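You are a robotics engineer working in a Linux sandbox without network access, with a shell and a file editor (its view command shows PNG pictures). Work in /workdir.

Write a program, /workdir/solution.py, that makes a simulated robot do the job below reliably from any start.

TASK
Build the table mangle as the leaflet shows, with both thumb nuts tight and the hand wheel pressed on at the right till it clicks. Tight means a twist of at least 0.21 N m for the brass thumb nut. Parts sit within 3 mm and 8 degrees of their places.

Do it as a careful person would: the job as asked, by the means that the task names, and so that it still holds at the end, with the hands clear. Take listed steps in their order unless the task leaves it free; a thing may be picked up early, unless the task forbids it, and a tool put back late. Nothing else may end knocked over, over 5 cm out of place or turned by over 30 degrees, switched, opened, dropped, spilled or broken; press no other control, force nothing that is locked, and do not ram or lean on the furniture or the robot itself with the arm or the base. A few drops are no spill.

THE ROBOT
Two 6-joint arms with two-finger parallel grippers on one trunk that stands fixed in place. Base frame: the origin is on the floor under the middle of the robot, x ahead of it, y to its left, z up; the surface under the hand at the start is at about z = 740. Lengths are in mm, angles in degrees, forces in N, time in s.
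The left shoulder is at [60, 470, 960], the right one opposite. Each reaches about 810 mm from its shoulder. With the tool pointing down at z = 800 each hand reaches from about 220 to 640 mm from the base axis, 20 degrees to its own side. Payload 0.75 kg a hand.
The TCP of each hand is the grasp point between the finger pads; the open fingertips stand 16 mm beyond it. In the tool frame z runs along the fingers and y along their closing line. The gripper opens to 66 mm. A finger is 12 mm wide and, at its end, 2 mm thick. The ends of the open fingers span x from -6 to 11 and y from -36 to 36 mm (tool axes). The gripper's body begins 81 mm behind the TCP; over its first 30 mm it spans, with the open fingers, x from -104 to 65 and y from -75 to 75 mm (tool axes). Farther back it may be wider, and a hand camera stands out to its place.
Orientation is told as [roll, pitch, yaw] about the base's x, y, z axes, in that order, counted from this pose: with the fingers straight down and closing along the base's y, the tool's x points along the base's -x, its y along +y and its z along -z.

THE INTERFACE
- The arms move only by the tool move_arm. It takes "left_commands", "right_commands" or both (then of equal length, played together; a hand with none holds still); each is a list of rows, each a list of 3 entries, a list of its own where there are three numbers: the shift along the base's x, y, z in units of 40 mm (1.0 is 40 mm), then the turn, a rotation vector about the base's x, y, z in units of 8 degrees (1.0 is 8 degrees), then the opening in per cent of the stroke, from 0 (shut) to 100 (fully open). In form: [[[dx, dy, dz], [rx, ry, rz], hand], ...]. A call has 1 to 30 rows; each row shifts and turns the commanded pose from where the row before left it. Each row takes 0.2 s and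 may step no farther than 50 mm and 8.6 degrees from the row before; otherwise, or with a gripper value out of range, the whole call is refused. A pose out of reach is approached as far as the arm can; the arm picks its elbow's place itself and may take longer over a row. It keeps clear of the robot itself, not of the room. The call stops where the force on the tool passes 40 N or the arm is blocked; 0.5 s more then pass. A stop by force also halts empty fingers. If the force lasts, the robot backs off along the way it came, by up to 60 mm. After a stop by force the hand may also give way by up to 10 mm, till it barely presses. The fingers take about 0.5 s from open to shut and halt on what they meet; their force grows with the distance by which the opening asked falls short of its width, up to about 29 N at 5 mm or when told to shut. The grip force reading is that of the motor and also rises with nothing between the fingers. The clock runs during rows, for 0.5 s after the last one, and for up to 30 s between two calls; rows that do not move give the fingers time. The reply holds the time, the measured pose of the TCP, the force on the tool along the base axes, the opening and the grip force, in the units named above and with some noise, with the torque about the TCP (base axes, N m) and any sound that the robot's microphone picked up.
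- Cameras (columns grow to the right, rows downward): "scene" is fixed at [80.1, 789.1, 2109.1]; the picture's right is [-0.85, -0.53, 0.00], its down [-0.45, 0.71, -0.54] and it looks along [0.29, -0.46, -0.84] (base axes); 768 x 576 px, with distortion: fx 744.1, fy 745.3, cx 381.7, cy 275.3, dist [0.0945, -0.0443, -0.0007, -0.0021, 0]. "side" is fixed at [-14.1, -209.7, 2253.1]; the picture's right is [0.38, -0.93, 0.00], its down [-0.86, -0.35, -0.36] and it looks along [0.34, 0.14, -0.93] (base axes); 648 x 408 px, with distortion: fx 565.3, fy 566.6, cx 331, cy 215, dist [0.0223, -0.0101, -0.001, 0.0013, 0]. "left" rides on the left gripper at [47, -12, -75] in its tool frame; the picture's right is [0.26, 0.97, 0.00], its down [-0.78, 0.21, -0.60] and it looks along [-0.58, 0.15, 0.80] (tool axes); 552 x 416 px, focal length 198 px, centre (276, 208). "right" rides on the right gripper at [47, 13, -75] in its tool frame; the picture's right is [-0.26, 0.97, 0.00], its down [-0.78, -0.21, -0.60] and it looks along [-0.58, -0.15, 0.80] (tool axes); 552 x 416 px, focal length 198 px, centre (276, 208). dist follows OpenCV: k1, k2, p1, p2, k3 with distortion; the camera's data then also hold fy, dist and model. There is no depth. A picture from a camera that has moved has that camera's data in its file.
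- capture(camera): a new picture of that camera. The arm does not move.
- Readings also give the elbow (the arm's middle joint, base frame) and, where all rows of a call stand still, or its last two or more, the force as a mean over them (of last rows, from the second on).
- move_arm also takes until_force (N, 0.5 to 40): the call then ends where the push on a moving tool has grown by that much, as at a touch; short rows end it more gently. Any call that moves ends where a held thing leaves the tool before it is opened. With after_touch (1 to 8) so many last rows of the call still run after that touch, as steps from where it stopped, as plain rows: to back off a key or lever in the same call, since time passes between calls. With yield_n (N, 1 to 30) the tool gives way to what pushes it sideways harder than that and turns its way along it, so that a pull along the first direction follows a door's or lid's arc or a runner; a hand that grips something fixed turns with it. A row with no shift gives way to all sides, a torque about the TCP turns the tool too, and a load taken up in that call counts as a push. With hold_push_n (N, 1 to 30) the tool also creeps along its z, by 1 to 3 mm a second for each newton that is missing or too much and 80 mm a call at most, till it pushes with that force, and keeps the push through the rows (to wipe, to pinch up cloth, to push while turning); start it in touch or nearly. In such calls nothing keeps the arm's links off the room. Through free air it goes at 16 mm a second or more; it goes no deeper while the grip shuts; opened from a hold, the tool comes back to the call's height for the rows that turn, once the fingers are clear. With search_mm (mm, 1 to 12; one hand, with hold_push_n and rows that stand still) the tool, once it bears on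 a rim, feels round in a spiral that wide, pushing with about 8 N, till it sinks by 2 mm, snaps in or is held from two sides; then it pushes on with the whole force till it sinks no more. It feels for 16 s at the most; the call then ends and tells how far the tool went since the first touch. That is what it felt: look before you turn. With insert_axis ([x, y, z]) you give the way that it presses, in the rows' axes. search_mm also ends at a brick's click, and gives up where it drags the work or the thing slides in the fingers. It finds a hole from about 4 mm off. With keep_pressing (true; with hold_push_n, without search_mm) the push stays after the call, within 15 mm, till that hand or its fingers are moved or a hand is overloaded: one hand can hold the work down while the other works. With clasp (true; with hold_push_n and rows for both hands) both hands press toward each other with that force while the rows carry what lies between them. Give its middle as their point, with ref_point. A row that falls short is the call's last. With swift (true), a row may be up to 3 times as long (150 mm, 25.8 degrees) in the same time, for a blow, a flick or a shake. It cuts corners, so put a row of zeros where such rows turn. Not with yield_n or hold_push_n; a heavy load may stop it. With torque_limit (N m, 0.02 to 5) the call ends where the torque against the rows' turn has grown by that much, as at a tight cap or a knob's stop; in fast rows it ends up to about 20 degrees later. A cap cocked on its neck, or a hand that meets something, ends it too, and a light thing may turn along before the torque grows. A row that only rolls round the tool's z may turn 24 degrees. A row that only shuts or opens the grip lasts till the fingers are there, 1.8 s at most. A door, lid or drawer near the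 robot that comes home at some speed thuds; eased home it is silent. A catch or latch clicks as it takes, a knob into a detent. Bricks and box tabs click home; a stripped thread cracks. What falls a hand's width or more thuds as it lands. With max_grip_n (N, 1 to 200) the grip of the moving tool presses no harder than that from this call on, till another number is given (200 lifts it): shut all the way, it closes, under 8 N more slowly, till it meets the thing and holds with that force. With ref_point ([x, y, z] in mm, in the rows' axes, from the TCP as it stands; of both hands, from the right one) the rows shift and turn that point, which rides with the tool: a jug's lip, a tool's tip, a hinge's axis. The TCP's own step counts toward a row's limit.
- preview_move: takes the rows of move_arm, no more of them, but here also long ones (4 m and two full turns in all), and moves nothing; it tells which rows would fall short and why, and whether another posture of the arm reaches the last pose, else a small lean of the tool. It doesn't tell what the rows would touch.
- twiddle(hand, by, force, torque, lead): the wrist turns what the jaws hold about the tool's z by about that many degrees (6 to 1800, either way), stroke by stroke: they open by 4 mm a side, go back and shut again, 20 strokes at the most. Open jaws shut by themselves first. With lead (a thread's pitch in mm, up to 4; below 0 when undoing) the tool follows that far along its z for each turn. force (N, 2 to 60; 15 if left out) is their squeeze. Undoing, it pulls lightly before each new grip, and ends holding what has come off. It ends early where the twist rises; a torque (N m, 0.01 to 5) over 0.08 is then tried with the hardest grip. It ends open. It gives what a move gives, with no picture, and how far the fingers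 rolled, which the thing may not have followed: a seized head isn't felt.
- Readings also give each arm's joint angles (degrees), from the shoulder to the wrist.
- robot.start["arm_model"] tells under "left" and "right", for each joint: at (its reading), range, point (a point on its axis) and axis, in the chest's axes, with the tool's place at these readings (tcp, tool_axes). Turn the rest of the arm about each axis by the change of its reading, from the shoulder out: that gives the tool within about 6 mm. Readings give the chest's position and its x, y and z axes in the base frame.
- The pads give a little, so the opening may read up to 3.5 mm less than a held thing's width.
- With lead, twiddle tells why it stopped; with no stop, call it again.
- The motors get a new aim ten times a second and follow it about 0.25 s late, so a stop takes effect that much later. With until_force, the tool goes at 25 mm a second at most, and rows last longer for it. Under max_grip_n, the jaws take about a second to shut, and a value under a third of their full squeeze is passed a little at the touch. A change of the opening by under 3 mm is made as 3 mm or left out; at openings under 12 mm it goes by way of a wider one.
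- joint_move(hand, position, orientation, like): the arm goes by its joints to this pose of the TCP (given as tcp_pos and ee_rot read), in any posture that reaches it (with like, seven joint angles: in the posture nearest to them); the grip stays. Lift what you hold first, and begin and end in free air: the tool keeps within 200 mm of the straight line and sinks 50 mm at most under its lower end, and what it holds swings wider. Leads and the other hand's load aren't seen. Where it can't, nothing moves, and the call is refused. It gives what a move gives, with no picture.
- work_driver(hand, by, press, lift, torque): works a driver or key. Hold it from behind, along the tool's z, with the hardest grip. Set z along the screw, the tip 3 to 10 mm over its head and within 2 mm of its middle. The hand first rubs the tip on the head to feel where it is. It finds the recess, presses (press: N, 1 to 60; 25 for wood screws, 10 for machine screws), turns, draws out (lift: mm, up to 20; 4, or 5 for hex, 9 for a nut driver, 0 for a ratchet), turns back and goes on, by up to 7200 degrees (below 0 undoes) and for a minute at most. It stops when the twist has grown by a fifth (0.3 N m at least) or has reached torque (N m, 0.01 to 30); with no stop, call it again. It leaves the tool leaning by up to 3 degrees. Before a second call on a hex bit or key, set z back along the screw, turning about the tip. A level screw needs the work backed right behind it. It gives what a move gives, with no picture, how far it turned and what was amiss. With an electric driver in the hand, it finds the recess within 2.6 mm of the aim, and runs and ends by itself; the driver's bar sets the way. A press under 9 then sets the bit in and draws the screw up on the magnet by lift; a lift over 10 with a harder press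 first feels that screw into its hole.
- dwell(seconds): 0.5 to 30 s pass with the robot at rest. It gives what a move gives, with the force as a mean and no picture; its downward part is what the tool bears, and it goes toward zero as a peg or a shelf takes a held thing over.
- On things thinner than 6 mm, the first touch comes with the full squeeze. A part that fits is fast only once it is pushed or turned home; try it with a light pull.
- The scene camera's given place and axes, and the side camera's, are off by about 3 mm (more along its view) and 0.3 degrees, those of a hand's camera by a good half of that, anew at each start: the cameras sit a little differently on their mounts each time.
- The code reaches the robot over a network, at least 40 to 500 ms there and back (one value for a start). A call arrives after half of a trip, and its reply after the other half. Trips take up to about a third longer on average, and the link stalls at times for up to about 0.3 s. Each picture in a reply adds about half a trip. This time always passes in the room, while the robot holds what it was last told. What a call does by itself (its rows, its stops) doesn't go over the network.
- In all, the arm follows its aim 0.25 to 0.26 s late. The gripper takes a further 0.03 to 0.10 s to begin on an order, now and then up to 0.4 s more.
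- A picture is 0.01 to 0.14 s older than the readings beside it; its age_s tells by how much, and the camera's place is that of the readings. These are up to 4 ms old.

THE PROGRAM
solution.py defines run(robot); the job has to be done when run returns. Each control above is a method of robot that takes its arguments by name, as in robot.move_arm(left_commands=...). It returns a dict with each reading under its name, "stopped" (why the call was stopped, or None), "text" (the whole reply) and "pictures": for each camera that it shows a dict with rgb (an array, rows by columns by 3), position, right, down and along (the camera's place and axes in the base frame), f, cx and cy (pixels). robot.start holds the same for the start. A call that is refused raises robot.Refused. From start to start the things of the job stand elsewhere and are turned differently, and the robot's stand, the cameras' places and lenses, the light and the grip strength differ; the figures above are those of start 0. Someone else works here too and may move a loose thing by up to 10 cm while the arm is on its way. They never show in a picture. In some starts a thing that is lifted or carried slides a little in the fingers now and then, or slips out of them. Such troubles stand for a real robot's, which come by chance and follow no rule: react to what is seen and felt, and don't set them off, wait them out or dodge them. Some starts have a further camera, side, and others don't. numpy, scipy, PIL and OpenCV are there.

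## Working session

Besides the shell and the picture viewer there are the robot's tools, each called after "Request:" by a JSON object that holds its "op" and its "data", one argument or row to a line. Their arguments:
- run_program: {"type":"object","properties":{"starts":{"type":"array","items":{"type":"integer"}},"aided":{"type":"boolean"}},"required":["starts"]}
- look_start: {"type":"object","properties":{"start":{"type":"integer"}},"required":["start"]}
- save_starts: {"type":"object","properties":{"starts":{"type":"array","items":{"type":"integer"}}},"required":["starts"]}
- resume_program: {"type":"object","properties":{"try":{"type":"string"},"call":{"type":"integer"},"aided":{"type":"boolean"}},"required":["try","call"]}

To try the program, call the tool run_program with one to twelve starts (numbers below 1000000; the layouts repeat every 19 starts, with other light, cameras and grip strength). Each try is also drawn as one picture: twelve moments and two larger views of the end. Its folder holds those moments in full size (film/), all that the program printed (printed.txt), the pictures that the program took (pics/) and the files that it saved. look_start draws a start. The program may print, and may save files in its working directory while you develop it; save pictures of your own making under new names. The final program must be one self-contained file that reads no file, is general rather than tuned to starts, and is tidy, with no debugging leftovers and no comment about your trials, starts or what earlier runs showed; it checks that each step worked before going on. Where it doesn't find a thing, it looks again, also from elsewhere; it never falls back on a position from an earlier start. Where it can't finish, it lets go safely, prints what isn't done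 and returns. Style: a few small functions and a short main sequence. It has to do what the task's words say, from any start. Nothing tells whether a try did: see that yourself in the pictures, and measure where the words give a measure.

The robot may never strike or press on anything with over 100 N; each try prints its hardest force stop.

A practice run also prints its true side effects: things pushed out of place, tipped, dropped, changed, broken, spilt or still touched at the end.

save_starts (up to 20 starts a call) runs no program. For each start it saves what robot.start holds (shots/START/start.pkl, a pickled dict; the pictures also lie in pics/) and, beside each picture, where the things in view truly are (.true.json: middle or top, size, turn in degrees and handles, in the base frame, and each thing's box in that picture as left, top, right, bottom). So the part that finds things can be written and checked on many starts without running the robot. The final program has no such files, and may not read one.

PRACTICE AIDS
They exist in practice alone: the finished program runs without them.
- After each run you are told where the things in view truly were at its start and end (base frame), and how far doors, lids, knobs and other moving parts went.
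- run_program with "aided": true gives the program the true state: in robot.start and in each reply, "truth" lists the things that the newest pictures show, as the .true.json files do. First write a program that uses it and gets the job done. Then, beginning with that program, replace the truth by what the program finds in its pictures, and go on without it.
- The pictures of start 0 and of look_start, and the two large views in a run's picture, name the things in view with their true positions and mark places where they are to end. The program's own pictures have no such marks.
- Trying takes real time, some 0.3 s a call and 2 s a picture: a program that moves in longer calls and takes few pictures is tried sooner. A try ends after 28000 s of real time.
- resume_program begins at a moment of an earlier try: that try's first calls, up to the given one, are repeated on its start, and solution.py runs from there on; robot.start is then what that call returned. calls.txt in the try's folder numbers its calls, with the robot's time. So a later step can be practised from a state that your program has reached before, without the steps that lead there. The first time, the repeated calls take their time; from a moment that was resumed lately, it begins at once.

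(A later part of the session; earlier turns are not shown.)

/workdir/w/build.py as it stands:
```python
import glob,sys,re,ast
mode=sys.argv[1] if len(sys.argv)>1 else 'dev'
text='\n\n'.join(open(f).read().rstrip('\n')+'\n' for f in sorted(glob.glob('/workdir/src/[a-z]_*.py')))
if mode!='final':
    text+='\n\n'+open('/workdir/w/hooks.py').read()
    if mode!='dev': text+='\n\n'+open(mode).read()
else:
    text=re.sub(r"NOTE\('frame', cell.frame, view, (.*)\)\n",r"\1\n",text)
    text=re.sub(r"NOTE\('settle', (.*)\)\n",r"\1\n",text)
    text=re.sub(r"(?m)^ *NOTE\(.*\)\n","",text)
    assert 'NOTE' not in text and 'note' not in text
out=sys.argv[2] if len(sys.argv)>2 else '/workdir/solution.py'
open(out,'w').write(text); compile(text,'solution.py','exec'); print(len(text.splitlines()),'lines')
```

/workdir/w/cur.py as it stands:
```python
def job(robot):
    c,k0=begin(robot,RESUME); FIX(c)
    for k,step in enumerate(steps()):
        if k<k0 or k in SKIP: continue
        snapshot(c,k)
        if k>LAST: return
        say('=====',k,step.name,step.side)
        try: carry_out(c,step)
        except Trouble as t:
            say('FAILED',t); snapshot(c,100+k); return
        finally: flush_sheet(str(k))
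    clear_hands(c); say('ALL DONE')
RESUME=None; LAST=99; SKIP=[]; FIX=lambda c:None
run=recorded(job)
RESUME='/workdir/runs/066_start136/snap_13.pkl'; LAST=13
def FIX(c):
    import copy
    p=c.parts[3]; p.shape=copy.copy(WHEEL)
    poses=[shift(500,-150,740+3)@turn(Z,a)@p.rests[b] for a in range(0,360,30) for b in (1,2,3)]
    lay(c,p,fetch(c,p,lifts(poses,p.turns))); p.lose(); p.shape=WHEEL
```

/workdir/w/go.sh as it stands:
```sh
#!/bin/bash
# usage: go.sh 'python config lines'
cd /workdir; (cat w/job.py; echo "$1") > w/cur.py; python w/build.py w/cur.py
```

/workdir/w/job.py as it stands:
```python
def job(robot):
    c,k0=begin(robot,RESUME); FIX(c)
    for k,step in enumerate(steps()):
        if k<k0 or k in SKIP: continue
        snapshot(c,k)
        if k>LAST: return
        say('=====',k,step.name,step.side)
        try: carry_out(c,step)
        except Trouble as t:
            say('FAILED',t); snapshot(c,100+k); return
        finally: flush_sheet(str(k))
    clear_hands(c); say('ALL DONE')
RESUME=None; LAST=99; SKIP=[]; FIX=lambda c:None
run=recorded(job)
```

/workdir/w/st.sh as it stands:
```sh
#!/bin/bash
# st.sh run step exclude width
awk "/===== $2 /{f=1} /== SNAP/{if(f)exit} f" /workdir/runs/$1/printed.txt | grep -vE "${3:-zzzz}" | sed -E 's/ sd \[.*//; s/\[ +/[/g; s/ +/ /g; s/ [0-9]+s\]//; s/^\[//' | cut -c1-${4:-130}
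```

Request:
{"op": "resume_program", "data": {
  "try": "066_start136",
  "call": 1068
}}

```text
start 136: the program ran to its end; ended at 2483 s after 189 calls; force stops 0; side effects: none; picture: runs/074_start136/film.png
truly, at the start (base frame, mm): drip pan middle [434.0, -237.0, 752.0], turned -81.0 degrees; wooden bearing middle [436.0, 214.0, 753.0], turned -76.0 degrees; pressure block middle [388.0, 45.0, 754.0], turned -86.0 degrees; rubber buffer middle [417.0, -58.0, 752.0], turned -101.0 degrees; wooden bearing middle [430.0, 159.0, 753.0], turned -87.0 degrees; pressure block middle [367.0, -26.0, 754.0], turned -89.0 degrees; rubber buffer middle [513.0, -139.0, 752.0], turned -57.0 degrees; grey roller middle [672.0, 431.0, 768.0], turned -166.0 degrees; cream roller middle [586.0, 424.0, 768.0], turned 14.0 degrees; top bar middle [470.0, 459.0, 753.0], turned -90.0 degrees; feed board middle [377.0, 442.0, 746.0], turned -87.0 degrees; brass thumb nut middle [568.0, -140.0, 748.0], turned -110.0 degrees; brass thumb nut middle [509.0, -253.0, 748.0], turned -90.0 degrees; hand wheel middle [595.0, -234.0, 757.0], turned -81.0 degrees
truly, at the end (base frame, mm): drip pan middle [589.0, 100.0, 764.0], turned -89.0 degrees; wooden bearing middle [590.0, 5.0, 803.0], turned -90.0 degrees; pressure block middle [590.0, 5.0, 876.0], turned -90.0 degrees; rubber buffer middle [589.0, 5.0, 894.0], turned -112.0 degrees; grey roller middle [590.0, 87.0, 810.0], turned 0.0 degrees; cream roller middle [591.0, 101.0, 850.0], turned 0.0 degrees; top bar middle [590.0, 100.0, 920.0], turned -91.0 degrees; feed board middle [537.0, 99.0, 814.0], turned 90.0 degrees; brass thumb nut middle [570.0, 195.0, 924.0], turned -46.0 degrees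; brass thumb nut middle [609.0, 5.0, 924.0], turned -128.0 degrees; hand wheel middle [591.0, -39.0, 810.0], turned -180.0 degrees
```

```bash
cd /workdir && w/st.sh 074_start136 13 'slide|settle|glide|approach|nudge|press|^ *$' 170 | head -70; grep -A12 Traceback runs/074_start136/printed.txt
```

```text
1122 ===== 13 hand wheel 0
1132 search hand wheel [0.66] 0.43 [509.9 -155.7 740.1 -0. 0. 23. ]
1136 search hand wheel [0.54] 0.28 [506. -151.9 738.8 -0. -0. 120. ]
1136 search hand wheel [1.06, 0.54, 0.52, 0.5] 0.78 [505.2 -156. 774.1 146.8 6.2 -156. ]
1136 search hand wheel [1.03, 0.56, 0.54, 0.5] 0.76 [505.2 -156. 774.1 146.9 7.1 -154.8]
1136 search hand wheel [1.01, 0.53, 0.5, 0.49] 0.74 [505.2 -156. 774.1 147.1 7.3 -154.5]
1136 search hand wheel [1.06, 0.51, 0.51, 0.5] 0.79 [505.2 -156. 774.1 146.9 6.2 -156. ]
1136 search hand wheel [1.08, 0.54, 0.52, 0.5] 0.81 [505.2 -155.9 774.1 146.9 5.6 -156.5]
1136 search hand wheel [0.54, 0.51, 0.51, 0.48] 0.34 [505.3 -153.9 773.7 179.9 0.1 -161.2]
1136 flat hand wheel right 0.79 1021 [0.1 -0.1 -0.1 -0.4 0.2 -0.7]
1136 propped hand wheel right 0.81 1049 [0. 0. 0. 0. -0. 0.]
1136 merits [141, 896, 843, 828, 896, 893, 159] 907 1275 [502.9 -147. 760.1] [502.9 -147. 760.1]
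1136 take:l c3.3 w9 t61 az-41v L6 z34
1147 loose hand wheel left 0.58 366 [0.6 -0.6 -0.6 0. -0.1 0.2]
the hand wheel lies otherwise than was thought
1147 take:l c3.4 w9 t60 az-44v L4 z32
1150 loose hand wheel left 0.56 362 [0.3 -0.3 -0.3 -0.1 -0. -0.1]
the hand wheel lies otherwise than was thought
1150 take:l c3.4 w9 t61 az-40v L5 z31
1155 loose hand wheel left 0.56 356 [0.2 0.2 0.1 0.1 0. -0. ]
the hand wheel lies otherwise than was thought
1155 take:l c3.3 w9 t61 az-41v L5 z32
1158 loose hand wheel left 0.55 342 [0.3 -0.2 -0.2 0. -0.1 0.2]
1160 loose hand wheel left 0.57 371 [-0.5 0.3 -0.1 0. 0. -0.2]
1163 width 9.5 9.4 32.2 [-0.2 0.2 -1.3 0.6 -0. -0.1]
1164 held hand wheel left 0.52 237 [-0. 0.1 -0. -1. -0. -0.2]
1166 held hand wheel left 0.72 217 [0. 0. -0. 0.8 0. -0.2]
1166 pass:l c1.0 w9 t90 az-39^ L36 z290 >pass:r c0.4 w23 t28 az95^ L41 z290
1170 held hand wheel left 0.66 200 [-0. 0.1 -0. 0.1 -0.1 -0. ]
1175 loose hand wheel right 0.56 323 [0.5 0.5 1.3 0.1 0.3 -0.2]
1179 loose hand wheel right 0.59 284 [0.5 0.7 1.3 -0.1 0.2 -0.2]
1181 width 23.2 23.4 32.1 [-0.2 1.1 1.9 -0. -0.1 0.1]
1182 held hand wheel right 0.58 264 [-0.1 0.3 0.1 0.2 -0.1 0.2]
1192 held hand wheel right 0.87 268 [-0. -0. 0. -0. -0. 0.]
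1192 put:r c1.2 w23 t75 az72v L8 z69
1200 held hand wheel right 0.69 211 [-0. -0. -0. 0. -0. 0.]
1200 frame right 0.62 72 [-0.1 0.1 -0.5 0. -0.1 0.1]
1202 held hand wheel right 0.73 225 [-0. -0. 0. 0. 0. -0.]
1202 frame right 0.65 73 [-0.1 0.1 -0.1 -0. -0.1 0.1]
1245 EVENT snap None
1252 frame right 0.58 113 [0.1 0. 0.3 -0. 0. -0.1]
1252 seat hand wheel right 0.61 344 [0.3 0.5 0.3 0. -3.1 -0.2]
1252 enough 0.45
1257 ALL DONE
cpu 114 calls 1257
```

```bash
cd /workdir && w/go.sh "" && cp -r src w/src_075
```

```text
2349 lines
```

Request:
{"op": "run_program", "data": {
  "starts": [158,159,160,161,162,163,164,165,166,167,168,169]
}}

```text
start 158: the program ran to its end; ended at 2285 s after 1643 calls; force stops 0; side effects: none; picture: runs/075_start158/film.png
truly, at the start (base frame, mm): drip pan middle [436.0, -271.0, 752.0], turned -80.0 degrees; wooden bearing middle [406.0, 271.0, 753.0], turned -59.0 degrees; pressure block middle [461.0, 168.0, 754.0], turned -83.0 degrees; rubber buffer middle [506.0, -192.0, 752.0], turned -88.0 degrees; wooden bearing middle [389.0, 177.0, 753.0], turned -110.0 degrees; pressure block middle [381.0, 58.0, 754.0], turned -102.0 degrees; rubber buffer middle [475.0, -32.0, 752.0], turned -126.0 degrees; grey roller middle [775.0, 299.0, 768.0], turned -152.0 degrees; cream roller middle [694.0, 271.0, 768.0], turned 28.0 degrees; top bar middle [524.0, 339.0, 753.0], turned -117.0 degrees; feed board middle [372.0, 459.0, 746.0], turned -93.0 degrees; brass thumb nut middle [596.0, -118.0, 748.0], turned -79.0 degrees; brass thumb nut middle [426.0, -145.0, 748.0], turned -70.0 degrees; hand wheel middle [598.0, -295.0, 757.0], turned -108.0 degrees
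truly, at the end (base frame, mm): drip pan middle [589.0, 100.0, 764.0], turned -90.0 degrees; wooden bearing middle [590.0, 196.0, 803.0], turned -90.0 degrees; pressure block middle [590.0, 195.0, 876.0], turned -90.0 degrees; rubber buffer middle [589.0, 5.0, 894.0], turned -154.0 degrees; wooden bearing middle [590.0, 5.0, 803.0], turned -90.0 degrees; pressure block middle [590.0, 5.0, 876.0], turned 90.0 degrees; rubber buffer middle [590.0, 196.0, 894.0], turned -59.0 degrees; grey roller middle [590.0, 87.0, 810.0], turned 0.0 degrees; cream roller middle [590.0, 101.0, 850.0], turned 0.0 degrees; top bar middle [591.0, 100.0, 920.0], turned 90.0 degrees; feed board middle [537.0, 99.0, 814.0], turned -90.0 degrees; brass thumb nut middle [571.0, 195.0, 924.0], turned 73.0 degrees; brass thumb nut middle [610.0, 5.0, 924.0], turned -118.0 degrees; hand wheel middle [591.0, -39.0, 810.0], turned -180.0 degrees

start 159: the program ran to its end; ended at 2318 s after 1620 calls; force stops 0; side effects: none; picture: runs/075_start159/film.png
truly, at the start (base frame, mm): drip pan middle [434.0, -296.0, 752.0], turned -84.0 degrees; wooden bearing middle [392.0, 286.0, 753.0], turned -94.0 degrees; pressure block middle [454.0, 86.0, 754.0], turned -107.0 degrees; rubber buffer middle [368.0, -106.0, 752.0], turned -67.0 degrees; wooden bearing middle [412.0, 210.0, 753.0], turned -108.0 degrees; pressure block middle [444.0, -14.0, 754.0], turned -116.0 degrees; rubber buffer middle [429.0, -107.0, 752.0], turned -113.0 degrees; grey roller middle [782.0, 300.0, 768.0], turned 159.0 degrees; cream roller middle [708.0, 343.0, 768.0], turned -21.0 degrees; top bar middle [540.0, 311.0, 753.0], turned -122.0 degrees; feed board middle [393.0, 459.0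, 746.0], turned -85.0 degrees; brass thumb nut middle [532.0, -160.0, 748.0], turned -64.0 degrees; brass thumb nut middle [606.0, -300.0, 748.0], turned -74.0 degrees; hand wheel middle [633.0, -205.0, 757.0], turned -66.0 degrees
truly, at the end (base frame, mm): drip pan middle [590.0, 103.0, 764.0], turned 90.0 degrees; wooden bearing middle [590.0, 196.0, 803.0], turned -90.0 degrees; pressure block middle [590.0, 195.0, 876.0], turned -90.0 degrees; rubber buffer middle [591.0, 196.0, 894.0], turned 104.0 degrees; wooden bearing middle [590.0, 5.0, 803.0], turned -90.0 degrees; pressure block middle [590.0, 5.0, 876.0], turned -90.0 degrees; rubber buffer middle [591.0, 5.0, 894.0], turned 168.0 degrees; grey roller middle [590.0, 87.0, 810.0], turned 0.0 degrees; cream roller middle [590.0, 101.0, 850.0], turned 0.0 degrees; top bar middle [590.0, 100.0, 920.0], turned -90.0 degrees; feed board middle [537.0, 99.0, 814.0], turned 90.0 degrees; brass thumb nut middle [570.0, 195.0, 924.0], turned 22.0 degrees; brass thumb nut middle [609.0, 5.0, 924.0], turned -98.0 degrees; hand wheel middle [591.0, -39.0, 810.0], turned -180.0 degrees

start 160: the program ran to its end; ended at 2647 s after 1638 calls; force stops 0; side effects: none; picture: runs/075_start160/film.png
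truly, at the start (base frame, mm): drip pan middle [433.0, -221.0, 752.0], turned -102.0 degrees; wooden bearing middle [464.0, 304.0, 753.0], turned -99.0 degrees; pressure block middle [474.0, 86.0, 754.0], turned -73.0 degrees; rubber buffer middle [360.0, -33.0, 752.0], turned -60.0 degrees; wooden bearing middle [410.0, 84.0, 753.0], turned -70.0 degrees; pressure block middle [448.0, -4.0, 754.0], turned -101.0 degrees; rubber buffer middle [549.0, -61.0, 752.0], turned -103.0 degrees; grey roller middle [672.0, 455.0, 768.0], turned -163.0 degrees; cream roller middle [587.0, 444.0, 768.0], turned 17.0 degrees; top bar middle [481.0, 458.0, 753.0], turned -94.0 degrees; feed board middle [389.0, 467.0, 746.0], turned -88.0 degrees; brass thumb nut middle [606.0, -125.0, 748.0], turned -55.0 degrees; brass thumb nut middle [510.0, -163.0, 748.0], turned -86.0 degrees; hand wheel middle [620.0, -290.0, 757.0], turned -113.0 degrees
truly, at the end (base frame, mm): drip pan middle [589.0, 97.0, 764.0], turned -90.0 degrees; wooden bearing middle [590.0, 196.0, 803.0], turned -90.0 degrees; pressure block middle [590.0, 195.0, 876.0], turned -90.0 degrees; rubber buffer middle [589.0, 195.0, 894.0], turned 29.0 degrees; wooden bearing middle [590.0, 5.0, 803.0], turned -89.0 degrees; pressure block middle [590.0, 5.0, 876.0], turned -90.0 degrees; rubber buffer middle [589.0, 4.0, 894.0], turned -108.0 degrees; grey roller middle [590.0, 87.0, 810.0], turned 1.0 degrees; cream roller middle [590.0, 101.0, 850.0], turned 0.0 degrees; top bar middle [591.0, 101.0, 920.0], turned 90.0 degrees; feed board middle [537.0, 99.0, 814.0], turned -90.0 degrees; brass thumb nut middle [571.0, 195.0, 924.0], turned 105.0 degrees; brass thumb nut middle [610.0, 5.0, 924.0],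 turned -91.0 degrees; hand wheel middle [591.0, -39.0, 810.0], turned -179.0 degrees

start 161: the program ran to its end; ended at 2188 s after 1301 calls; force stops 0; side effects: none; picture: runs/075_start161/film.png
truly, at the start (base frame, mm): drip pan middle [406.0, -242.0, 752.0], turned -71.0 degrees; wooden bearing middle [403.0, 238.0, 753.0], turned -113.0 degrees; pressure block middle [461.0, 62.0, 754.0], turned -89.0 degrees; rubber buffer middle [457.0, -19.0, 752.0], turned -68.0 degrees; wooden bearing middle [431.0, 159.0, 753.0], turned -75.0 degrees; pressure block middle [517.0, -56.0, 754.0], turned -103.0 degrees; rubber buffer middle [411.0, 12.0, 752.0], turned -67.0 degrees; grey roller middle [680.0, 407.0, 768.0], turned -161.0 degrees; cream roller middle [595.0, 393.0, 768.0], turned 19.0 degrees; top bar middle [473.0, 403.0, 753.0], turned -93.0 degrees; feed board middle [375.0, 394.0, 746.0], turned -94.0 degrees; brass thumb nut middle [532.0, -196.0, 748.0], turned -61.0 degrees; brass thumb nut middle [573.0, -267.0, 748.0], turned -119.0 degrees; hand wheel middle [673.0, -282.0, 757.0], turned -102.0 degrees
truly, at the end (base frame, mm): drip pan middle [589.0, 97.0, 764.0], turned 90.0 degrees; wooden bearing middle [590.0, 196.0, 803.0], turned -90.0 degrees; pressure block middle [590.0, 194.0, 876.0], turned -90.0 degrees; rubber buffer middle [590.0, 6.0, 894.0], turned -141.0 degrees; wooden bearing middle [590.0, 5.0, 803.0], turned -90.0 degrees; pressure block middle [590.0, 5.0, 876.0], turned -90.0 degrees; rubber buffer middle [591.0, 194.0, 893.0], turned 21.0 degrees; grey roller middle [591.0, 87.0, 810.0], turned 0.0 degrees; cream roller middle [590.0, 101.0, 850.0], turned 0.0 degrees; top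 bar middle [591.0, 101.0, 920.0], turned -90.0 degrees; feed board middle [537.0, 99.0, 814.0], turned 90.0 degrees; brass thumb nut middle [570.0, 195.0, 924.0], turned 67.0 degrees; brass thumb nut middle [609.0, 5.0, 924.0], turned -137.0 degrees; hand wheel middle [591.0, -39.0, 810.0], turned -180.0 degrees

start 162: the program ran to its end; ended at 2121 s after 1381 calls; force stops 0; side effects: none; picture: runs/075_start162/film.png
truly, at the start (base frame, mm): drip pan middle [423.0, -290.0, 752.0], turned -78.0 degrees; wooden bearing middle [384.0, 225.0, 753.0], turned -99.0 degrees; pressure block middle [470.0, 19.0, 754.0], turned -100.0 degrees; rubber buffer middle [521.0, -55.0, 752.0], turned -118.0 degrees; wooden bearing middle [456.0, 261.0, 753.0], turned -63.0 degrees; pressure block middle [389.0, 3.0, 754.0], turned -102.0 degrees; rubber buffer middle [456.0, -120.0, 752.0], turned -74.0 degrees; grey roller middle [649.0, 373.0, 768.0], turned 177.0 degrees; cream roller middle [565.0, 391.0, 768.0], turned -3.0 degrees; top bar middle [472.0, 424.0, 753.0], turned -95.0 degrees; feed board middle [378.0, 383.0, 746.0], turned -91.0 degrees; brass thumb nut middle [428.0, -169.0, 748.0], turned -87.0 degrees; brass thumb nut middle [507.0, -146.0, 748.0], turned -82.0 degrees; hand wheel middle [610.0, -235.0, 757.0], turned -126.0 degrees
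truly, at the end (base frame, mm): drip pan middle [591.0, 99.0, 764.0], turned -90.0 degrees; wooden bearing middle [590.0, 5.0, 803.0], turned -90.0 degrees; pressure block middle [590.0, 195.0, 876.0], turned -90.0 degrees; rubber buffer middle [591.0, 195.0, 893.0], turned -87.0 degrees; wooden bearing middle [590.0, 196.0, 803.0], turned -90.0 degrees; pressure block middle [590.0, 5.0, 876.0], turned -90.0 degrees; rubber buffer middle [590.0, 5.0, 893.0], turned -145.0 degrees; grey roller middle [591.0, 87.0, 810.0], turned 0.0 degrees; cream roller middle [590.0, 101.0, 850.0], turned 0.0 degrees; top bar middle [591.0, 99.0, 920.0], turned -90.0 degrees; feed board middle [537.0, 99.0, 814.0], turned 90.0 degrees; brass thumb nut middle [609.0, 5.0, 924.0], turned -142.0 degrees; brass thumb nut middle [570.0, 195.0, 924.0], turned 94.0 degrees; hand wheel middle [591.0, -39.0, 810.0], turned -180.0 degrees

start 163: the program ran to its end; ended at 1808 s after 1146 calls; force stops 0; side effects: none; picture: runs/075_start163/film.png
truly, at the start (base frame, mm): drip pan middle [436.0, -240.0, 752.0], turned -79.0 degrees; wooden bearing middle [451.0, 207.0, 753.0], turned -89.0 degrees; pressure block middle [460.0, 93.0, 754.0], turned -53.0 degrees; rubber buffer middle [358.0, -106.0, 752.0], turned -119.0 degrees; wooden bearing middle [394.0, 177.0, 753.0], turned -124.0 degrees; pressure block middle [376.0, 95.0, 754.0], turned -86.0 degrees; rubber buffer middle [502.0, -94.0, 752.0], turned -78.0 degrees; grey roller middle [698.0, 359.0, 768.0], turned 159.0 degrees; cream roller middle [624.0, 402.0, 768.0], turned -21.0 degrees; top bar middle [478.0, 461.0, 753.0], turned -81.0 degrees; feed board middle [373.0, 460.0, 746.0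], turned -96.0 degrees; brass thumb nut middle [544.0, -177.0, 748.0], turned -118.0 degrees; brass thumb nut middle [633.0, -308.0, 748.0], turned -99.0 degrees; hand wheel middle [637.0, -211.0, 757.0], turned -83.0 degrees
truly, at the end (base frame, mm): drip pan middle [589.0, 99.0, 764.0], turned -90.0 degrees; wooden bearing middle [590.0, 196.0, 803.0], turned -90.0 degrees; pressure block middle [590.0, 5.0, 876.0], turned -90.0 degrees; rubber buffer middle [591.0, 5.0, 893.0], turned -165.0 degrees; wooden bearing middle [590.0, 6.0, 803.0], turned -90.0 degrees; pressure block middle [590.0, 196.0, 876.0], turned -90.0 degrees; rubber buffer middle [591.0, 196.0, 893.0], turned -38.0 degrees; grey roller middle [591.0, 87.0, 810.0], turned 0.0 degrees; cream roller middle [589.0, 101.0, 850.0], turned 0.0 degrees; top bar middle [591.0, 99.0, 920.0], turned -90.0 degrees; feed board middle [537.0, 99.0, 814.0], turned 90.0 degrees; brass thumb nut middle [570.0, 195.0, 924.0], turned 34.0 degrees; brass thumb nut middle [609.0, 5.0, 924.0], turned -118.0 degrees; hand wheel middle [591.0, -39.0, 810.0], turned -180.0 degrees

start 164: the program ran to its end; ended at 2777 s after 1996 calls; force stops 0; side effects: none; picture: runs/075_start164/film.png
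truly, at the start (base frame, mm): drip pan middle [417.0, -242.0, 752.0], turned -66.0 degrees; wooden bearing middle [462.0, 223.0, 753.0], turned -94.0 degrees; pressure block middle [395.0, 102.0, 754.0], turned -76.0 degrees; rubber buffer middle [393.0, -29.0, 752.0], turned -75.0 degrees; wooden bearing middle [455.0, 130.0, 753.0], turned -99.0 degrees; pressure block middle [449.0, 44.0, 754.0], turned -96.0 degrees; rubber buffer middle [457.0, -117.0, 752.0], turned -69.0 degrees; grey roller middle [710.0, 393.0, 768.0], turned 146.0 degrees; cream roller middle [647.0, 452.0, 768.0], turned -34.0 degrees; top bar middle [496.0, 404.0, 753.0], turned -108.0 degrees; feed board middle [375.0, 391.0, 746.0], turned -96.0 degrees; brass thumb nut middle [560.0, -215.0, 748.0], turned -123.0 degrees; brass thumb nut middle [530.0, -332.0, 748.0], turned -91.0 degrees; hand wheel middle [657.0, -188.0, 757.0], turned -86.0 degrees
truly, at the end (base frame, mm): drip pan middle [589.0, 99.0, 764.0], turned -90.0 degrees; wooden bearing middle [590.0, 196.0, 803.0], turned -90.0 degrees; pressure block middle [590.0, 195.0, 876.0], turned -90.0 degrees; rubber buffer middle [589.0, 195.0, 893.0], turned -6.0 degrees; wooden bearing middle [590.0, 5.0, 803.0], turned -90.0 degrees; pressure block middle [590.0, 5.0, 876.0], turned -90.0 degrees; rubber buffer middle [588.0, 5.0, 894.0], turned -153.0 degrees; grey roller middle [590.0, 87.0, 810.0], turned 0.0 degrees; cream roller middle [591.0, 100.0, 850.0], turned 0.0 degrees; top bar middle [590.0, 101.0, 920.0], turned 90.0 degrees; feed board middle [538.0, 101.0, 814.0], turned -90.0 degrees; brass thumb nut middle [571.0, 195.0, 924.0], turned -70.0 degrees; brass thumb nut middle [610.0, 5.0, 924.0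], turned -88.0 degrees; hand wheel middle [590.0, -39.0, 810.0], turned -180.0 degrees

start 165: the program ran to its end; ended at 2072 s after 1276 calls; force stops 0; side effects: none; picture: runs/075_start165/film.png
truly, at the start (base frame, mm): drip pan middle [427.0, -207.0, 752.0], turned -94.0 degrees; wooden bearing middle [431.0, 210.0, 753.0], turned -112.0 degrees; pressure block middle [465.0, 139.0, 754.0], turned -107.0 degrees; rubber buffer middle [444.0, -33.0, 752.0], turned -121.0 degrees; wooden bearing middle [372.0, 196.0, 753.0], turned -86.0 degrees; pressure block middle [429.0, 46.0, 754.0], turned -92.0 degrees; rubber buffer middle [495.0, -97.0, 752.0], turned -121.0 degrees; grey roller middle [679.0, 392.0, 768.0], turned -168.0 degrees; cream roller middle [593.0, 388.0, 768.0], turned 12.0 degrees; top bar middle [493.0, 388.0, 753.0], turned -91.0 degrees; feed board middle [405.0, 443.0, 746.0], turned -83.0 degrees; brass thumb nut middle [503.0, -179.0, 748.0], turned -63.0 degrees; brass thumb nut middle [600.0, -296.0, 748.0], turned -99.0 degrees; hand wheel middle [623.0, -152.0, 757.0], turned -56.0 degrees
truly, at the end (base frame, mm): drip pan middle [589.0, 99.0, 764.0], turned -90.0 degrees; wooden bearing middle [590.0, 196.0, 803.0], turned -90.0 degrees; pressure block middle [590.0, 195.0, 876.0], turned -90.0 degrees; rubber buffer middle [591.0, 195.0, 894.0], turned -58.0 degrees; wooden bearing middle [590.0, 5.0, 803.0], turned -90.0 degrees; pressure block middle [590.0, 5.0, 876.0], turned -90.0 degrees; rubber buffer middle [591.0, 5.0, 894.0], turned -119.0 degrees; grey roller middle [590.0, 87.0, 810.0], turned 0.0 degrees; cream roller middle [590.0, 101.0, 850.0], turned 0.0 degrees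; top bar middle [590.0, 100.0, 920.0], turned -90.0 degrees; feed board middle [538.0, 99.0, 814.0], turned -90.0 degrees; brass thumb nut middle [570.0, 195.0, 924.0], turned 77.0 degrees; brass thumb nut middle [609.0, 5.0, 924.0], turned -115.0 degrees; hand wheel middle [591.0, -39.0, 810.0], turned -180.0 degrees

start 166: the program ran to its end; ended at 3071 s after 2151 calls; force stops 0; side effects: none; picture: runs/075_start166/film.png
truly, at the start (base frame, mm): drip pan middle [435.0, -274.0, 752.0], turned -82.0 degrees; wooden bearing middle [378.0, 265.0, 753.0], turned -115.0 degrees; pressure block middle [375.0, 80.0, 754.0], turned -64.0 degrees; rubber buffer middle [377.0, 29.0, 752.0], turned -62.0 degrees; wooden bearing middle [450.0, 195.0, 753.0], turned -61.0 degrees; pressure block middle [434.0, 85.0, 754.0], turned -81.0 degrees; rubber buffer middle [578.0, -101.0, 752.0], turned -56.0 degrees; grey roller middle [759.0, 393.0, 768.0], turned 170.0 degrees; cream roller middle [678.0, 422.0, 768.0], turned -10.0 degrees; top bar middle [535.0, 453.0, 753.0], turned -74.0 degrees; feed board middle [406.0, 472.0, 746.0], turned -86.0 degrees; brass thumb nut middle [516.0, -100.0, 748.0], turned -112.0 degrees; brass thumb nut middle [512.0, -204.0, 748.0], turned -85.0 degrees; hand wheel middle [618.0, -285.0, 757.0], turned -85.0 degrees
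truly, at the end (base frame, mm): drip pan middle [589.0, 97.0, 764.0], turned -90.0 degrees; wooden bearing middle [590.0, 196.0, 803.0], turned -90.0 degrees; pressure block middle [590.0, 5.0, 876.0], turned 90.0 degrees; rubber buffer middle [591.0, 196.0, 893.0], turned -43.0 degrees; wooden bearing middle [590.0, 6.0, 803.0], turned -90.0 degrees; pressure block middle [590.0, 195.0, 876.0], turned -90.0 degrees; rubber buffer middle [591.0, 4.0, 893.0], turned -63.0 degrees; grey roller middle [591.0, 87.0, 810.0], turned 0.0 degrees; cream roller middle [590.0, 101.0, 850.0], turned 0.0 degrees; top bar middle [590.0, 99.0, 920.0], turned -90.0 degrees; feed board middle [537.0, 99.0, 814.0], turned -90.0 degrees; brass thumb nut middle [570.0, 195.0, 924.0], turned -154.0 degrees; brass thumb nut middle [609.0, 5.0, 924.0], turned -55.0 degrees; hand wheel middle [591.0, -39.0, 810.0], turned -180.0 degrees

start 167: the program ran to its end; ended at 2844 s after 1980 calls; force stops 0; side effects: none; picture: runs/075_start167/film.png
truly, at the start (base frame, mm): drip pan middle [441.0, -281.0, 752.0], turned -91.0 degrees; wooden bearing middle [436.0, 258.0, 753.0], turned -52.0 degrees; pressure block middle [427.0, 69.0, 754.0], turned -103.0 degrees; rubber buffer middle [459.0, -102.0, 752.0], turned -95.0 degrees; wooden bearing middle [525.0, 191.0, 753.0], turned -79.0 degrees; pressure block middle [521.0, 107.0, 754.0], turned -63.0 degrees; rubber buffer middle [412.0, -63.0, 752.0], turned -97.0 degrees; grey roller middle [740.0, 360.0, 768.0], turned 150.0 degrees; cream roller middle [673.0, 414.0, 768.0], turned -30.0 degrees; top bar middle [535.0, 432.0, 753.0], turned -94.0 degrees; feed board middle [425.0, 422.0, 746.0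], turned -86.0 degrees; brass thumb nut middle [574.0, -213.0, 748.0], turned -80.0 degrees; brass thumb nut middle [509.0, -148.0, 748.0], turned -73.0 degrees; hand wheel middle [700.0, -268.0, 757.0], turned -126.0 degrees
truly, at the end (base frame, mm): drip pan middle [639.0, 100.0, 764.0], turned 90.0 degrees; wooden bearing middle [640.0, 196.0, 803.0], turned -90.0 degrees; pressure block middle [640.0, 5.0, 876.0], turned -90.0 degrees; rubber buffer middle [639.0, 5.0, 894.0], turned -135.0 degrees; wooden bearing middle [640.0, 5.0, 803.0], turned -90.0 degrees; pressure block middle [640.0, 195.0, 876.0], turned -90.0 degrees; rubber buffer middle [639.0, 196.0, 894.0], turned -22.0 degrees; grey roller middle [640.0, 87.0, 810.0], turned 0.0 degrees; cream roller middle [639.0, 101.0, 850.0], turned 0.0 degrees; top bar middle [639.0, 101.0, 920.0], turned -90.0 degrees; feed board middle [588.0, 99.0, 814.0], turned -90.0 degrees; brass thumb nut middle [659.0, 5.0, 924.0], turned -11.0 degrees; brass thumb nut middle [620.0, 195.0, 924.0], turned -101.0 degrees; hand wheel middle [641.0, -39.0, 810.0], turned -180.0 degrees

start 168: the program ran to its end; ended at 2406 s after 1265 calls; force stops 0; side effects: none; picture: runs/075_start168/film.png
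truly, at the start (base frame, mm): drip pan middle [397.0, -221.0, 752.0], turned -72.0 degrees; wooden bearing middle [545.0, 310.0, 753.0], turned -90.0 degrees; pressure block middle [470.0, 29.0, 754.0], turned -123.0 degrees; rubber buffer middle [358.0, -19.0, 752.0], turned -86.0 degrees; wooden bearing middle [474.0, 110.0, 753.0], turned -98.0 degrees; pressure block middle [409.0, 48.0, 754.0], turned -90.0 degrees; rubber buffer middle [560.0, -69.0, 752.0], turned -59.0 degrees; grey roller middle [756.0, 435.0, 768.0], turned -163.0 degrees; cream roller middle [671.0, 424.0, 768.0], turned 17.0 degrees; top bar middle [469.0, 373.0, 753.0], turned -90.0 degrees; feed board middle [395.0, 442.0, 746.0], turned -88.0 degrees; brass thumb nut middle [491.0, -143.0, 748.0], turned -62.0 degrees; brass thumb nut middle [598.0, -301.0, 748.0], turned -94.0 degrees; hand wheel middle [604.0, -207.0, 757.0], turned -113.0 degrees
truly, at the end (base frame, mm): drip pan middle [589.0, 99.0, 764.0], turned 89.0 degrees; wooden bearing middle [590.0, 196.0, 803.0], turned -90.0 degrees; pressure block middle [590.0, 5.0, 876.0], turned 90.0 degrees; rubber buffer middle [589.0, 196.0, 894.0], turned 11.0 degrees; wooden bearing middle [590.0, 5.0, 803.0], turned -90.0 degrees; pressure block middle [590.0, 195.0, 876.0], turned -90.0 degrees; rubber buffer middle [589.0, 5.0, 894.0], turned -69.0 degrees; grey roller middle [590.0, 87.0, 810.0], turned 0.0 degrees; cream roller middle [590.0, 101.0, 850.0], turned 0.0 degrees; top bar middle [590.0, 99.0, 920.0], turned -90.0 degrees; feed board middle [538.0, 99.0, 814.0], turned 90.0 degrees; brass thumb nut middle [570.0, 195.0, 924.0], turned -106.0 degrees; brass thumb nut middle [609.0, 5.0, 924.0], turned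 -114.0 degrees; hand wheel middle [591.0, -39.0, 810.0], turned -180.0 degrees

start 169: the program ran to its end; ended at 2124 s after 1407 calls; force stops 0; side effects: none; picture: runs/075_start169/film.png
truly, at the start (base frame, mm): drip pan middle [398.0, -228.0, 752.0], turned -72.0 degrees; wooden bearing middle [369.0, 244.0, 753.0], turned -91.0 degrees; pressure block middle [427.0, 75.0, 754.0], turned -62.0 degrees; rubber buffer middle [390.0, -30.0, 752.0], turned -116.0 degrees; wooden bearing middle [363.0, 43.0, 753.0], turned -114.0 degrees; pressure block middle [471.0, 19.0, 754.0], turned -99.0 degrees; rubber buffer middle [529.0, -117.0, 752.0], turned -121.0 degrees; grey roller middle [676.0, 410.0, 768.0], turned -168.0 degrees; cream roller middle [590.0, 406.0, 768.0], turned 12.0 degrees; top bar middle [463.0, 403.0, 753.0], turned -92.0 degrees; feed board middle [386.0, 423.0, 746.0], turned -86.0 degrees; brass thumb nut middle [628.0, -160.0, 748.0], turned -109.0 degrees; brass thumb nut middle [515.0, -319.0, 748.0], turned -92.0 degrees; hand wheel middle [606.0, -259.0, 757.0], turned -81.0 degrees
truly, at the end (base frame, mm): drip pan middle [589.0, 101.0, 764.0], turned -90.0 degrees; wooden bearing middle [590.0, 196.0, 803.0], turned -90.0 degrees; pressure block middle [590.0, 195.0, 876.0], turned -90.0 degrees; rubber buffer middle [591.0, 194.0, 893.0], turned -39.0 degrees; wooden bearing middle [590.0, 5.0, 803.0], turned 90.0 degrees; pressure block middle [590.0, 5.0, 876.0], turned -90.0 degrees; rubber buffer middle [591.0, 4.0, 893.0], turned 157.0 degrees; grey roller middle [590.0, 87.0, 810.0], turned 0.0 degrees; cream roller middle [589.0, 100.0, 850.0], turned 0.0 degrees; top bar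 middle [590.0, 101.0, 920.0], turned -90.0 degrees; feed board middle [538.0, 99.0, 814.0], turned -90.0 degrees; brass thumb nut middle [570.0, 195.0, 924.0], turned -22.0 degrees; brass thumb nut middle [609.0, 5.0, 924.0], turned -55.0 degrees; hand wheel middle [591.0, -39.0, 810.0], turned -180.0 degrees
```

```bash
cd /workdir && ls runs | tail -15 && for s in 159 160 161 166; do echo "=== $s"; w/st.sh 075_start$s 0 'search|thread|sight ' 220 | tail -25; done
```

```text
072_start136
073_start136
074_start136
075_start158
075_start159
075_start160
075_start161
075_start162
075_start163
075_start164
075_start165
075_start166
075_start167
075_start168
075_start169
=== 159
519 slide 5.9 7.2 [0.5 -0.6 -5.9 0.2 -0.3 -0. ] [6.4 -4.4 -3.8]
520 slide 6.5 5.2 [-2. -0.2 -6.5 0.2 0.3 -0.1] [4. -3.3 -4.5]
521 slide 3.6 3.2 [0.2 -0.8 -3.6 -0. -0.2 -0. ] [4.6 -2.8 -3.1]
522 slide 1.9 1.2 [-0.5 -1. -1.9 0.1 -0.1 -0.2] [4.5 -2.2 -4.2]
523 slide -2.3 -0.8 [0.5 -1.3 2.3 -0.1 -0.4 -0.2] [6.4 -4.3 -3.5]
524 held drip pan left 0.62 81 [0. 0. -0. 0. 0. 0.]
524 frame left 0.56 18 [0.1 0.4 -0.2 -0. 0. 0.1]
528 approach [-1.3 -0.3 -1.1 0.1 0.2 -0.1] [0. 0. 0.]
532 approach [-0. -0.4 -0.1 0. 0. -0. ] [0.9 0.2 0.7]
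533 slide 13.2 14.1 [0.4 -1.3 13.2 0. 0. -0. ] [0.1 -0.8 0.4]
534 slide 10.9 12.1 [-0.9 -0.5 10.9 0.2 0.2 -0.1] [7.9 -6. -1.1]
535 slide 9.9 10.1 [-1. -0.4 9.9 0.1 0.1 -0.2] [4.3 -4. -2. ]
536 slide 7.0 8.1 [-1. -0.3 7. 0. 0.1 -0. ] [2.3 -2.9 0.4]
537 slide 6.1 6.1 [-0.2 -1. 6.1 -0. 0.2 -0.2] [-1.4 -1.1 1.1]
538 slide 4.1 4.1 [0.6 -0. 4.1 -0. -0.2 0. ] [3.4 -3.6 0.3]
539 slide 3.6 2.1 [0.8 -0.3 3.6 -0. -0.4 -0.1] [3.1 -2.7 3.1]
540 slide 3.1 0.1 [1.4 -1.3 3.1 -0.1 -0.2 -0.1] [-1. 0.1 4.1]
541 slide 3.4 -1.9 [2.7 -1.6 3.4 -0.3 -0.5 0. ] [1.9 -2.1 10.8]
543 down [3.6 -1.3 -2.5 -0.2 -0.5 0.1]
544 held drip pan left 0.65 85 [0. 0.1 0. -0.1 0.3 0. ]
544 poke
545 slide 14.5 10.0 [-2.1 1.1 -14.5 0.3 0.7 0.1] [3.5 -2.3 -4.2]
550 frame left 0.81 229 [0. -0.4 -0. 0.1 -0. -0.1]
550 seat drip pan left 0.70 239 [-0.1 0.5 0. 0.4 -1.4 0.3]
550 enough 0.45
=== 160
532 poke
533 slide 11.6 10.0 [0.2 0.9 -11.6 0.3 -0.1 -0. ] [3.7 -1.9 -7.4]
534 slide 10.4 8.0 [-0.5 0.5 -10.4 0.2 0.1 -0.1] [2.8 -3.2 -7.4]
535 slide 8.1 6.0 [-0.2 0.5 -8.1 0.2 0. -0.1] [3.4 -2.2 -6.6]
536 slide 5.5 4.0 [-0.1 0.1 -5.5 0.1 -0. -0.2] [4.1 -2.4 -7.2]
537 slide 5.6 2.0 [-1.3 0.6 -5.6 0.3 0.3 -0.1] [0.9 -2.4 -7.3]
538 nudge 1.5 [-0.7 0.4 0.3 0.1 0.2 -0.1] [0.2 0.3 -4. ]
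539 nudge 4.0 [0.6 -0.5 6.1 -0.1 0.1 0.1] [-0.9 0.2 -3.6]
539 slide -0.4 -0.4 [0. 0. 0.4 0.2 0.4 -0.1] [-0.2 -0.6 -7.9]
540 held drip pan left 0.37 42 [-0. -0.1 0. -0. -0.1 0.2]
540 frame left 0.57 17 [-0.1 0.1 -0.1 -0. -0. 0. ]
544 approach [0.1 1.1 -1.1 0.1 0.3 0.1] [0. 0. 0.]
545 slide 13.7 13.9 [0.5 0.8 13.7 0.1 0.1 0.2] [3.1 -3. -0.6]
546 slide 11.0 11.9 [0.4 0.8 11. 0.1 0.1 0.2] [3.2 -2.8 0.5]
547 slide 8.7 9.9 [-0.6 1. 8.7 0.1 0.1 0.2] [4.6 -4.3 -0.8]
548 slide 7.3 7.9 [0.3 1. 7.3 0.1 0.2 0. ] [0.8 -0.2 -1. ]
549 slide 5.8 5.9 [0.1 0.9 5.8 0. -0. 0.1] [5. -3.1 -0.9]
550 slide 3.9 3.9 [1.6 0.9 3.9 0.1 -0.1 0.3] [-0.7 0.7 -0.3]
551 slide 3.2 1.9 [2.3 0.8 3.2 -0. -0.1 0.3] [0.4 -0.9 4.8]
552 slide 3.3 -0.1 [2.4 0.7 3.3 -0.1 -0. 0.2] [3.3 -2.5 6. ]
554 down [0.6 0.6 -3.8 -0.1 0.2 0.5]
555 held drip pan left 0.50 57 [-1.4 -0.1 0.4 -0.2 2.5 -0.2]
559 frame left 0.73 183 [0.1 0.1 -0.3 -0. 0.1 -0.2]
559 seat drip pan left 0.59 219 [-0.5 0.3 -0.6 -2.5 -1.9 -0.9]
559 enough 0.45
=== 161
378 held drip pan left 0.56 43 [-0. -0. 0. -0. -0.2 0. ]
378 poke
379 slide 12.8 10.0 [-2. 1. -12.8 0.3 0.3 -0.2] [6.7 -3.8 -3.4]
380 slide 10.0 7.2 [-1.3 1.4 -10. 0.1 0.2 0. ] [2.3 -2. -3.6]
381 slide 8.0 5.2 [-0.7 1.2 -8. 0.1 0.1 0. ] [1.7 -2.1 -4.1]
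382 slide 4.1 3.2 [-0.1 0.9 -4.1 0.1 -0. 0. ] [3.2 -1.8 -4.6]
383 slide 1.9 1.2 [-0.5 0.9 -1.9 0.1 0.1 0.1] [3. -1.2 -4.3]
384 slide -0.3 -0.8 [-0. 0.7 0.3 -0.1 0. 0.1] [3.4 -2.3 -3.1]
385 held drip pan left 0.56 43 [-0. 0. 0. 0.1 -0.2 -0. ]
385 frame left 0.73 37 [-0.2 0. 0.1 -0. 0. -0. ]
389 approach [-0.7 1. -3. -0. 0.1 -0. ] [0. 0. 0.]
393 approach [-0.4 0.5 0.3 -0.1 0.1 0.2] [0.5 -0.7 2.1]
394 slide 10.4 13.2 [-1.1 1.6 10.4 0.2 0.3 0.2] [-0.4 -0.8 1.4]
395 slide 8.6 10.4 [-0.4 1.2 8.6 0.2 0.3 0.2] [0.3 0.9 0.9]
396 slide 9.1 8.4 [1.4 0.6 9.1 -0.1 -0.2 0.1] [1.8 -0.4 0.3]
397 slide 7.4 6.4 [2. 0.5 7.4 -0.2 -0.3 0.3] [2.8 -0.7 -0.4]
398 slide 4.2 4.4 [0.7 0.4 4.2 -0.4 0.1 0. ] [1.3 -1.1 1. ]
399 slide 2.4 2.4 [1. 1.6 2.4 0.2 -0.1 0.1] [0.5 0.4 1.9]
400 slide 2.1 0.4 [1.8 1.1 2.1 0.1 -0.2 0.2] [-0.4 0.5 4.2]
401 slide 2.3 -1.6 [2.7 0.4 2.3 -0.2 -0.5 -0.1] [1.3 -0.4 7.1]
403 down [0.3 -1.1 -2.4 -0.2 -0.6 -0.2]
404 held drip pan left 0.60 46 [0. 0. 0. -0.1 -0.2 0.3]
408 frame left 0.49 116 [0.1 0.3 -0.4 -0.1 -0. -0. ]
408 seat drip pan left 0.59 206 [-0.4 -1.7 -1.1 -0.6 2.7 -0.4]
408 enough 0.45
=== 166
964 slide 2.0 -5.1 [5.2 4.1 2. -0.2 -0.3 0.5] [1.3 -0.8 14.5]
966 down [4.5 0.5 -3.6 -0.1 -0. 0.4]
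967 held drip pan left 0.52 58 [-0. -0. 0. 0. -0.1 0.3]
967 poke
968 slide 12.8 10.0 [-0.8 -0. -12.8 0.3 0.4 -0.1] [3.6 -2.1 -2.5]
969 slide 9.5 7.2 [-0.6 0.3 -9.5 0.1 0. -0. ] [9.5 -6.6 -1.4]
970 slide 3.6 5.2 [1. -0.6 -3.6 0.2 0.1 -0.1] [2.4 -1.3 -2.3]
971 slide 5.4 3.2 [-0.6 1. -5.4 0.1 -0. 0.1] [8.9 -5.7 -1.8]
972 slide 2.0 1.2 [-0.9 0.4 -2. 0.2 0.3 -0. ] [5.7 -3. -1.5]
973 slide 0.5 -0.8 [-0.5 0.1 -0.5 0.1 0.1 -0. ] [8.3 -6.5 -1.6]
974 held drip pan left 0.49 54 [-0.1 -0. 0. -0.1 -0.1 0. ]
974 frame left 0.57 16 [0. -0. 0. 0. 0. 0.]
978 approach [-0.6 0.2 -0.9 0.2 0.3 0.1] [0. 0. 0.]
979 slide 16.6 14.1 [0.5 0.2 16.6 0.1 0.1 -0. ] [5.3 -4.5 0. ]
980 slide 8.1 12.1 [-1.6 2.1 8.1 0.1 0.1 0.1] [7.1 -4.5 0.1]
981 slide 8.7 8.1 [-1.1 1.4 8.7 0.1 0.3 0.1] [0.5 -1.1 0. ]
982 slide 7.2 6.1 [0.7 1.4 7.2 0.2 -0.1 -0.1] [2. -2.3 -0.3]
983 slide 3.8 4.1 [-0.1 1. 3.8 0.1 0.2 0. ] [4.5 -2.7 1.7]
984 slide 3.1 2.1 [-0.2 0.8 3.1 0.1 0.3 0.1] [2.9 -1.1 4.6]
985 slide 3.2 0.1 [0.1 0.7 3.2 0. 0.2 0.2] [1.6 -1.3 7.5]
987 down [-1.1 -0.2 -4. -0.1 0.2 0.2]
988 held drip pan left 0.58 64 [-0.1 -0. 0. 0.1 -0.1 -0.1]
992 frame left 0.67 169 [-0. -0.1 -0.1 0.1 0.1 -0.2]
992 seat drip pan left 0.64 268 [-2.6 -0.9 1.4 0.3 2.3 0.2]
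992 enough 0.45
```

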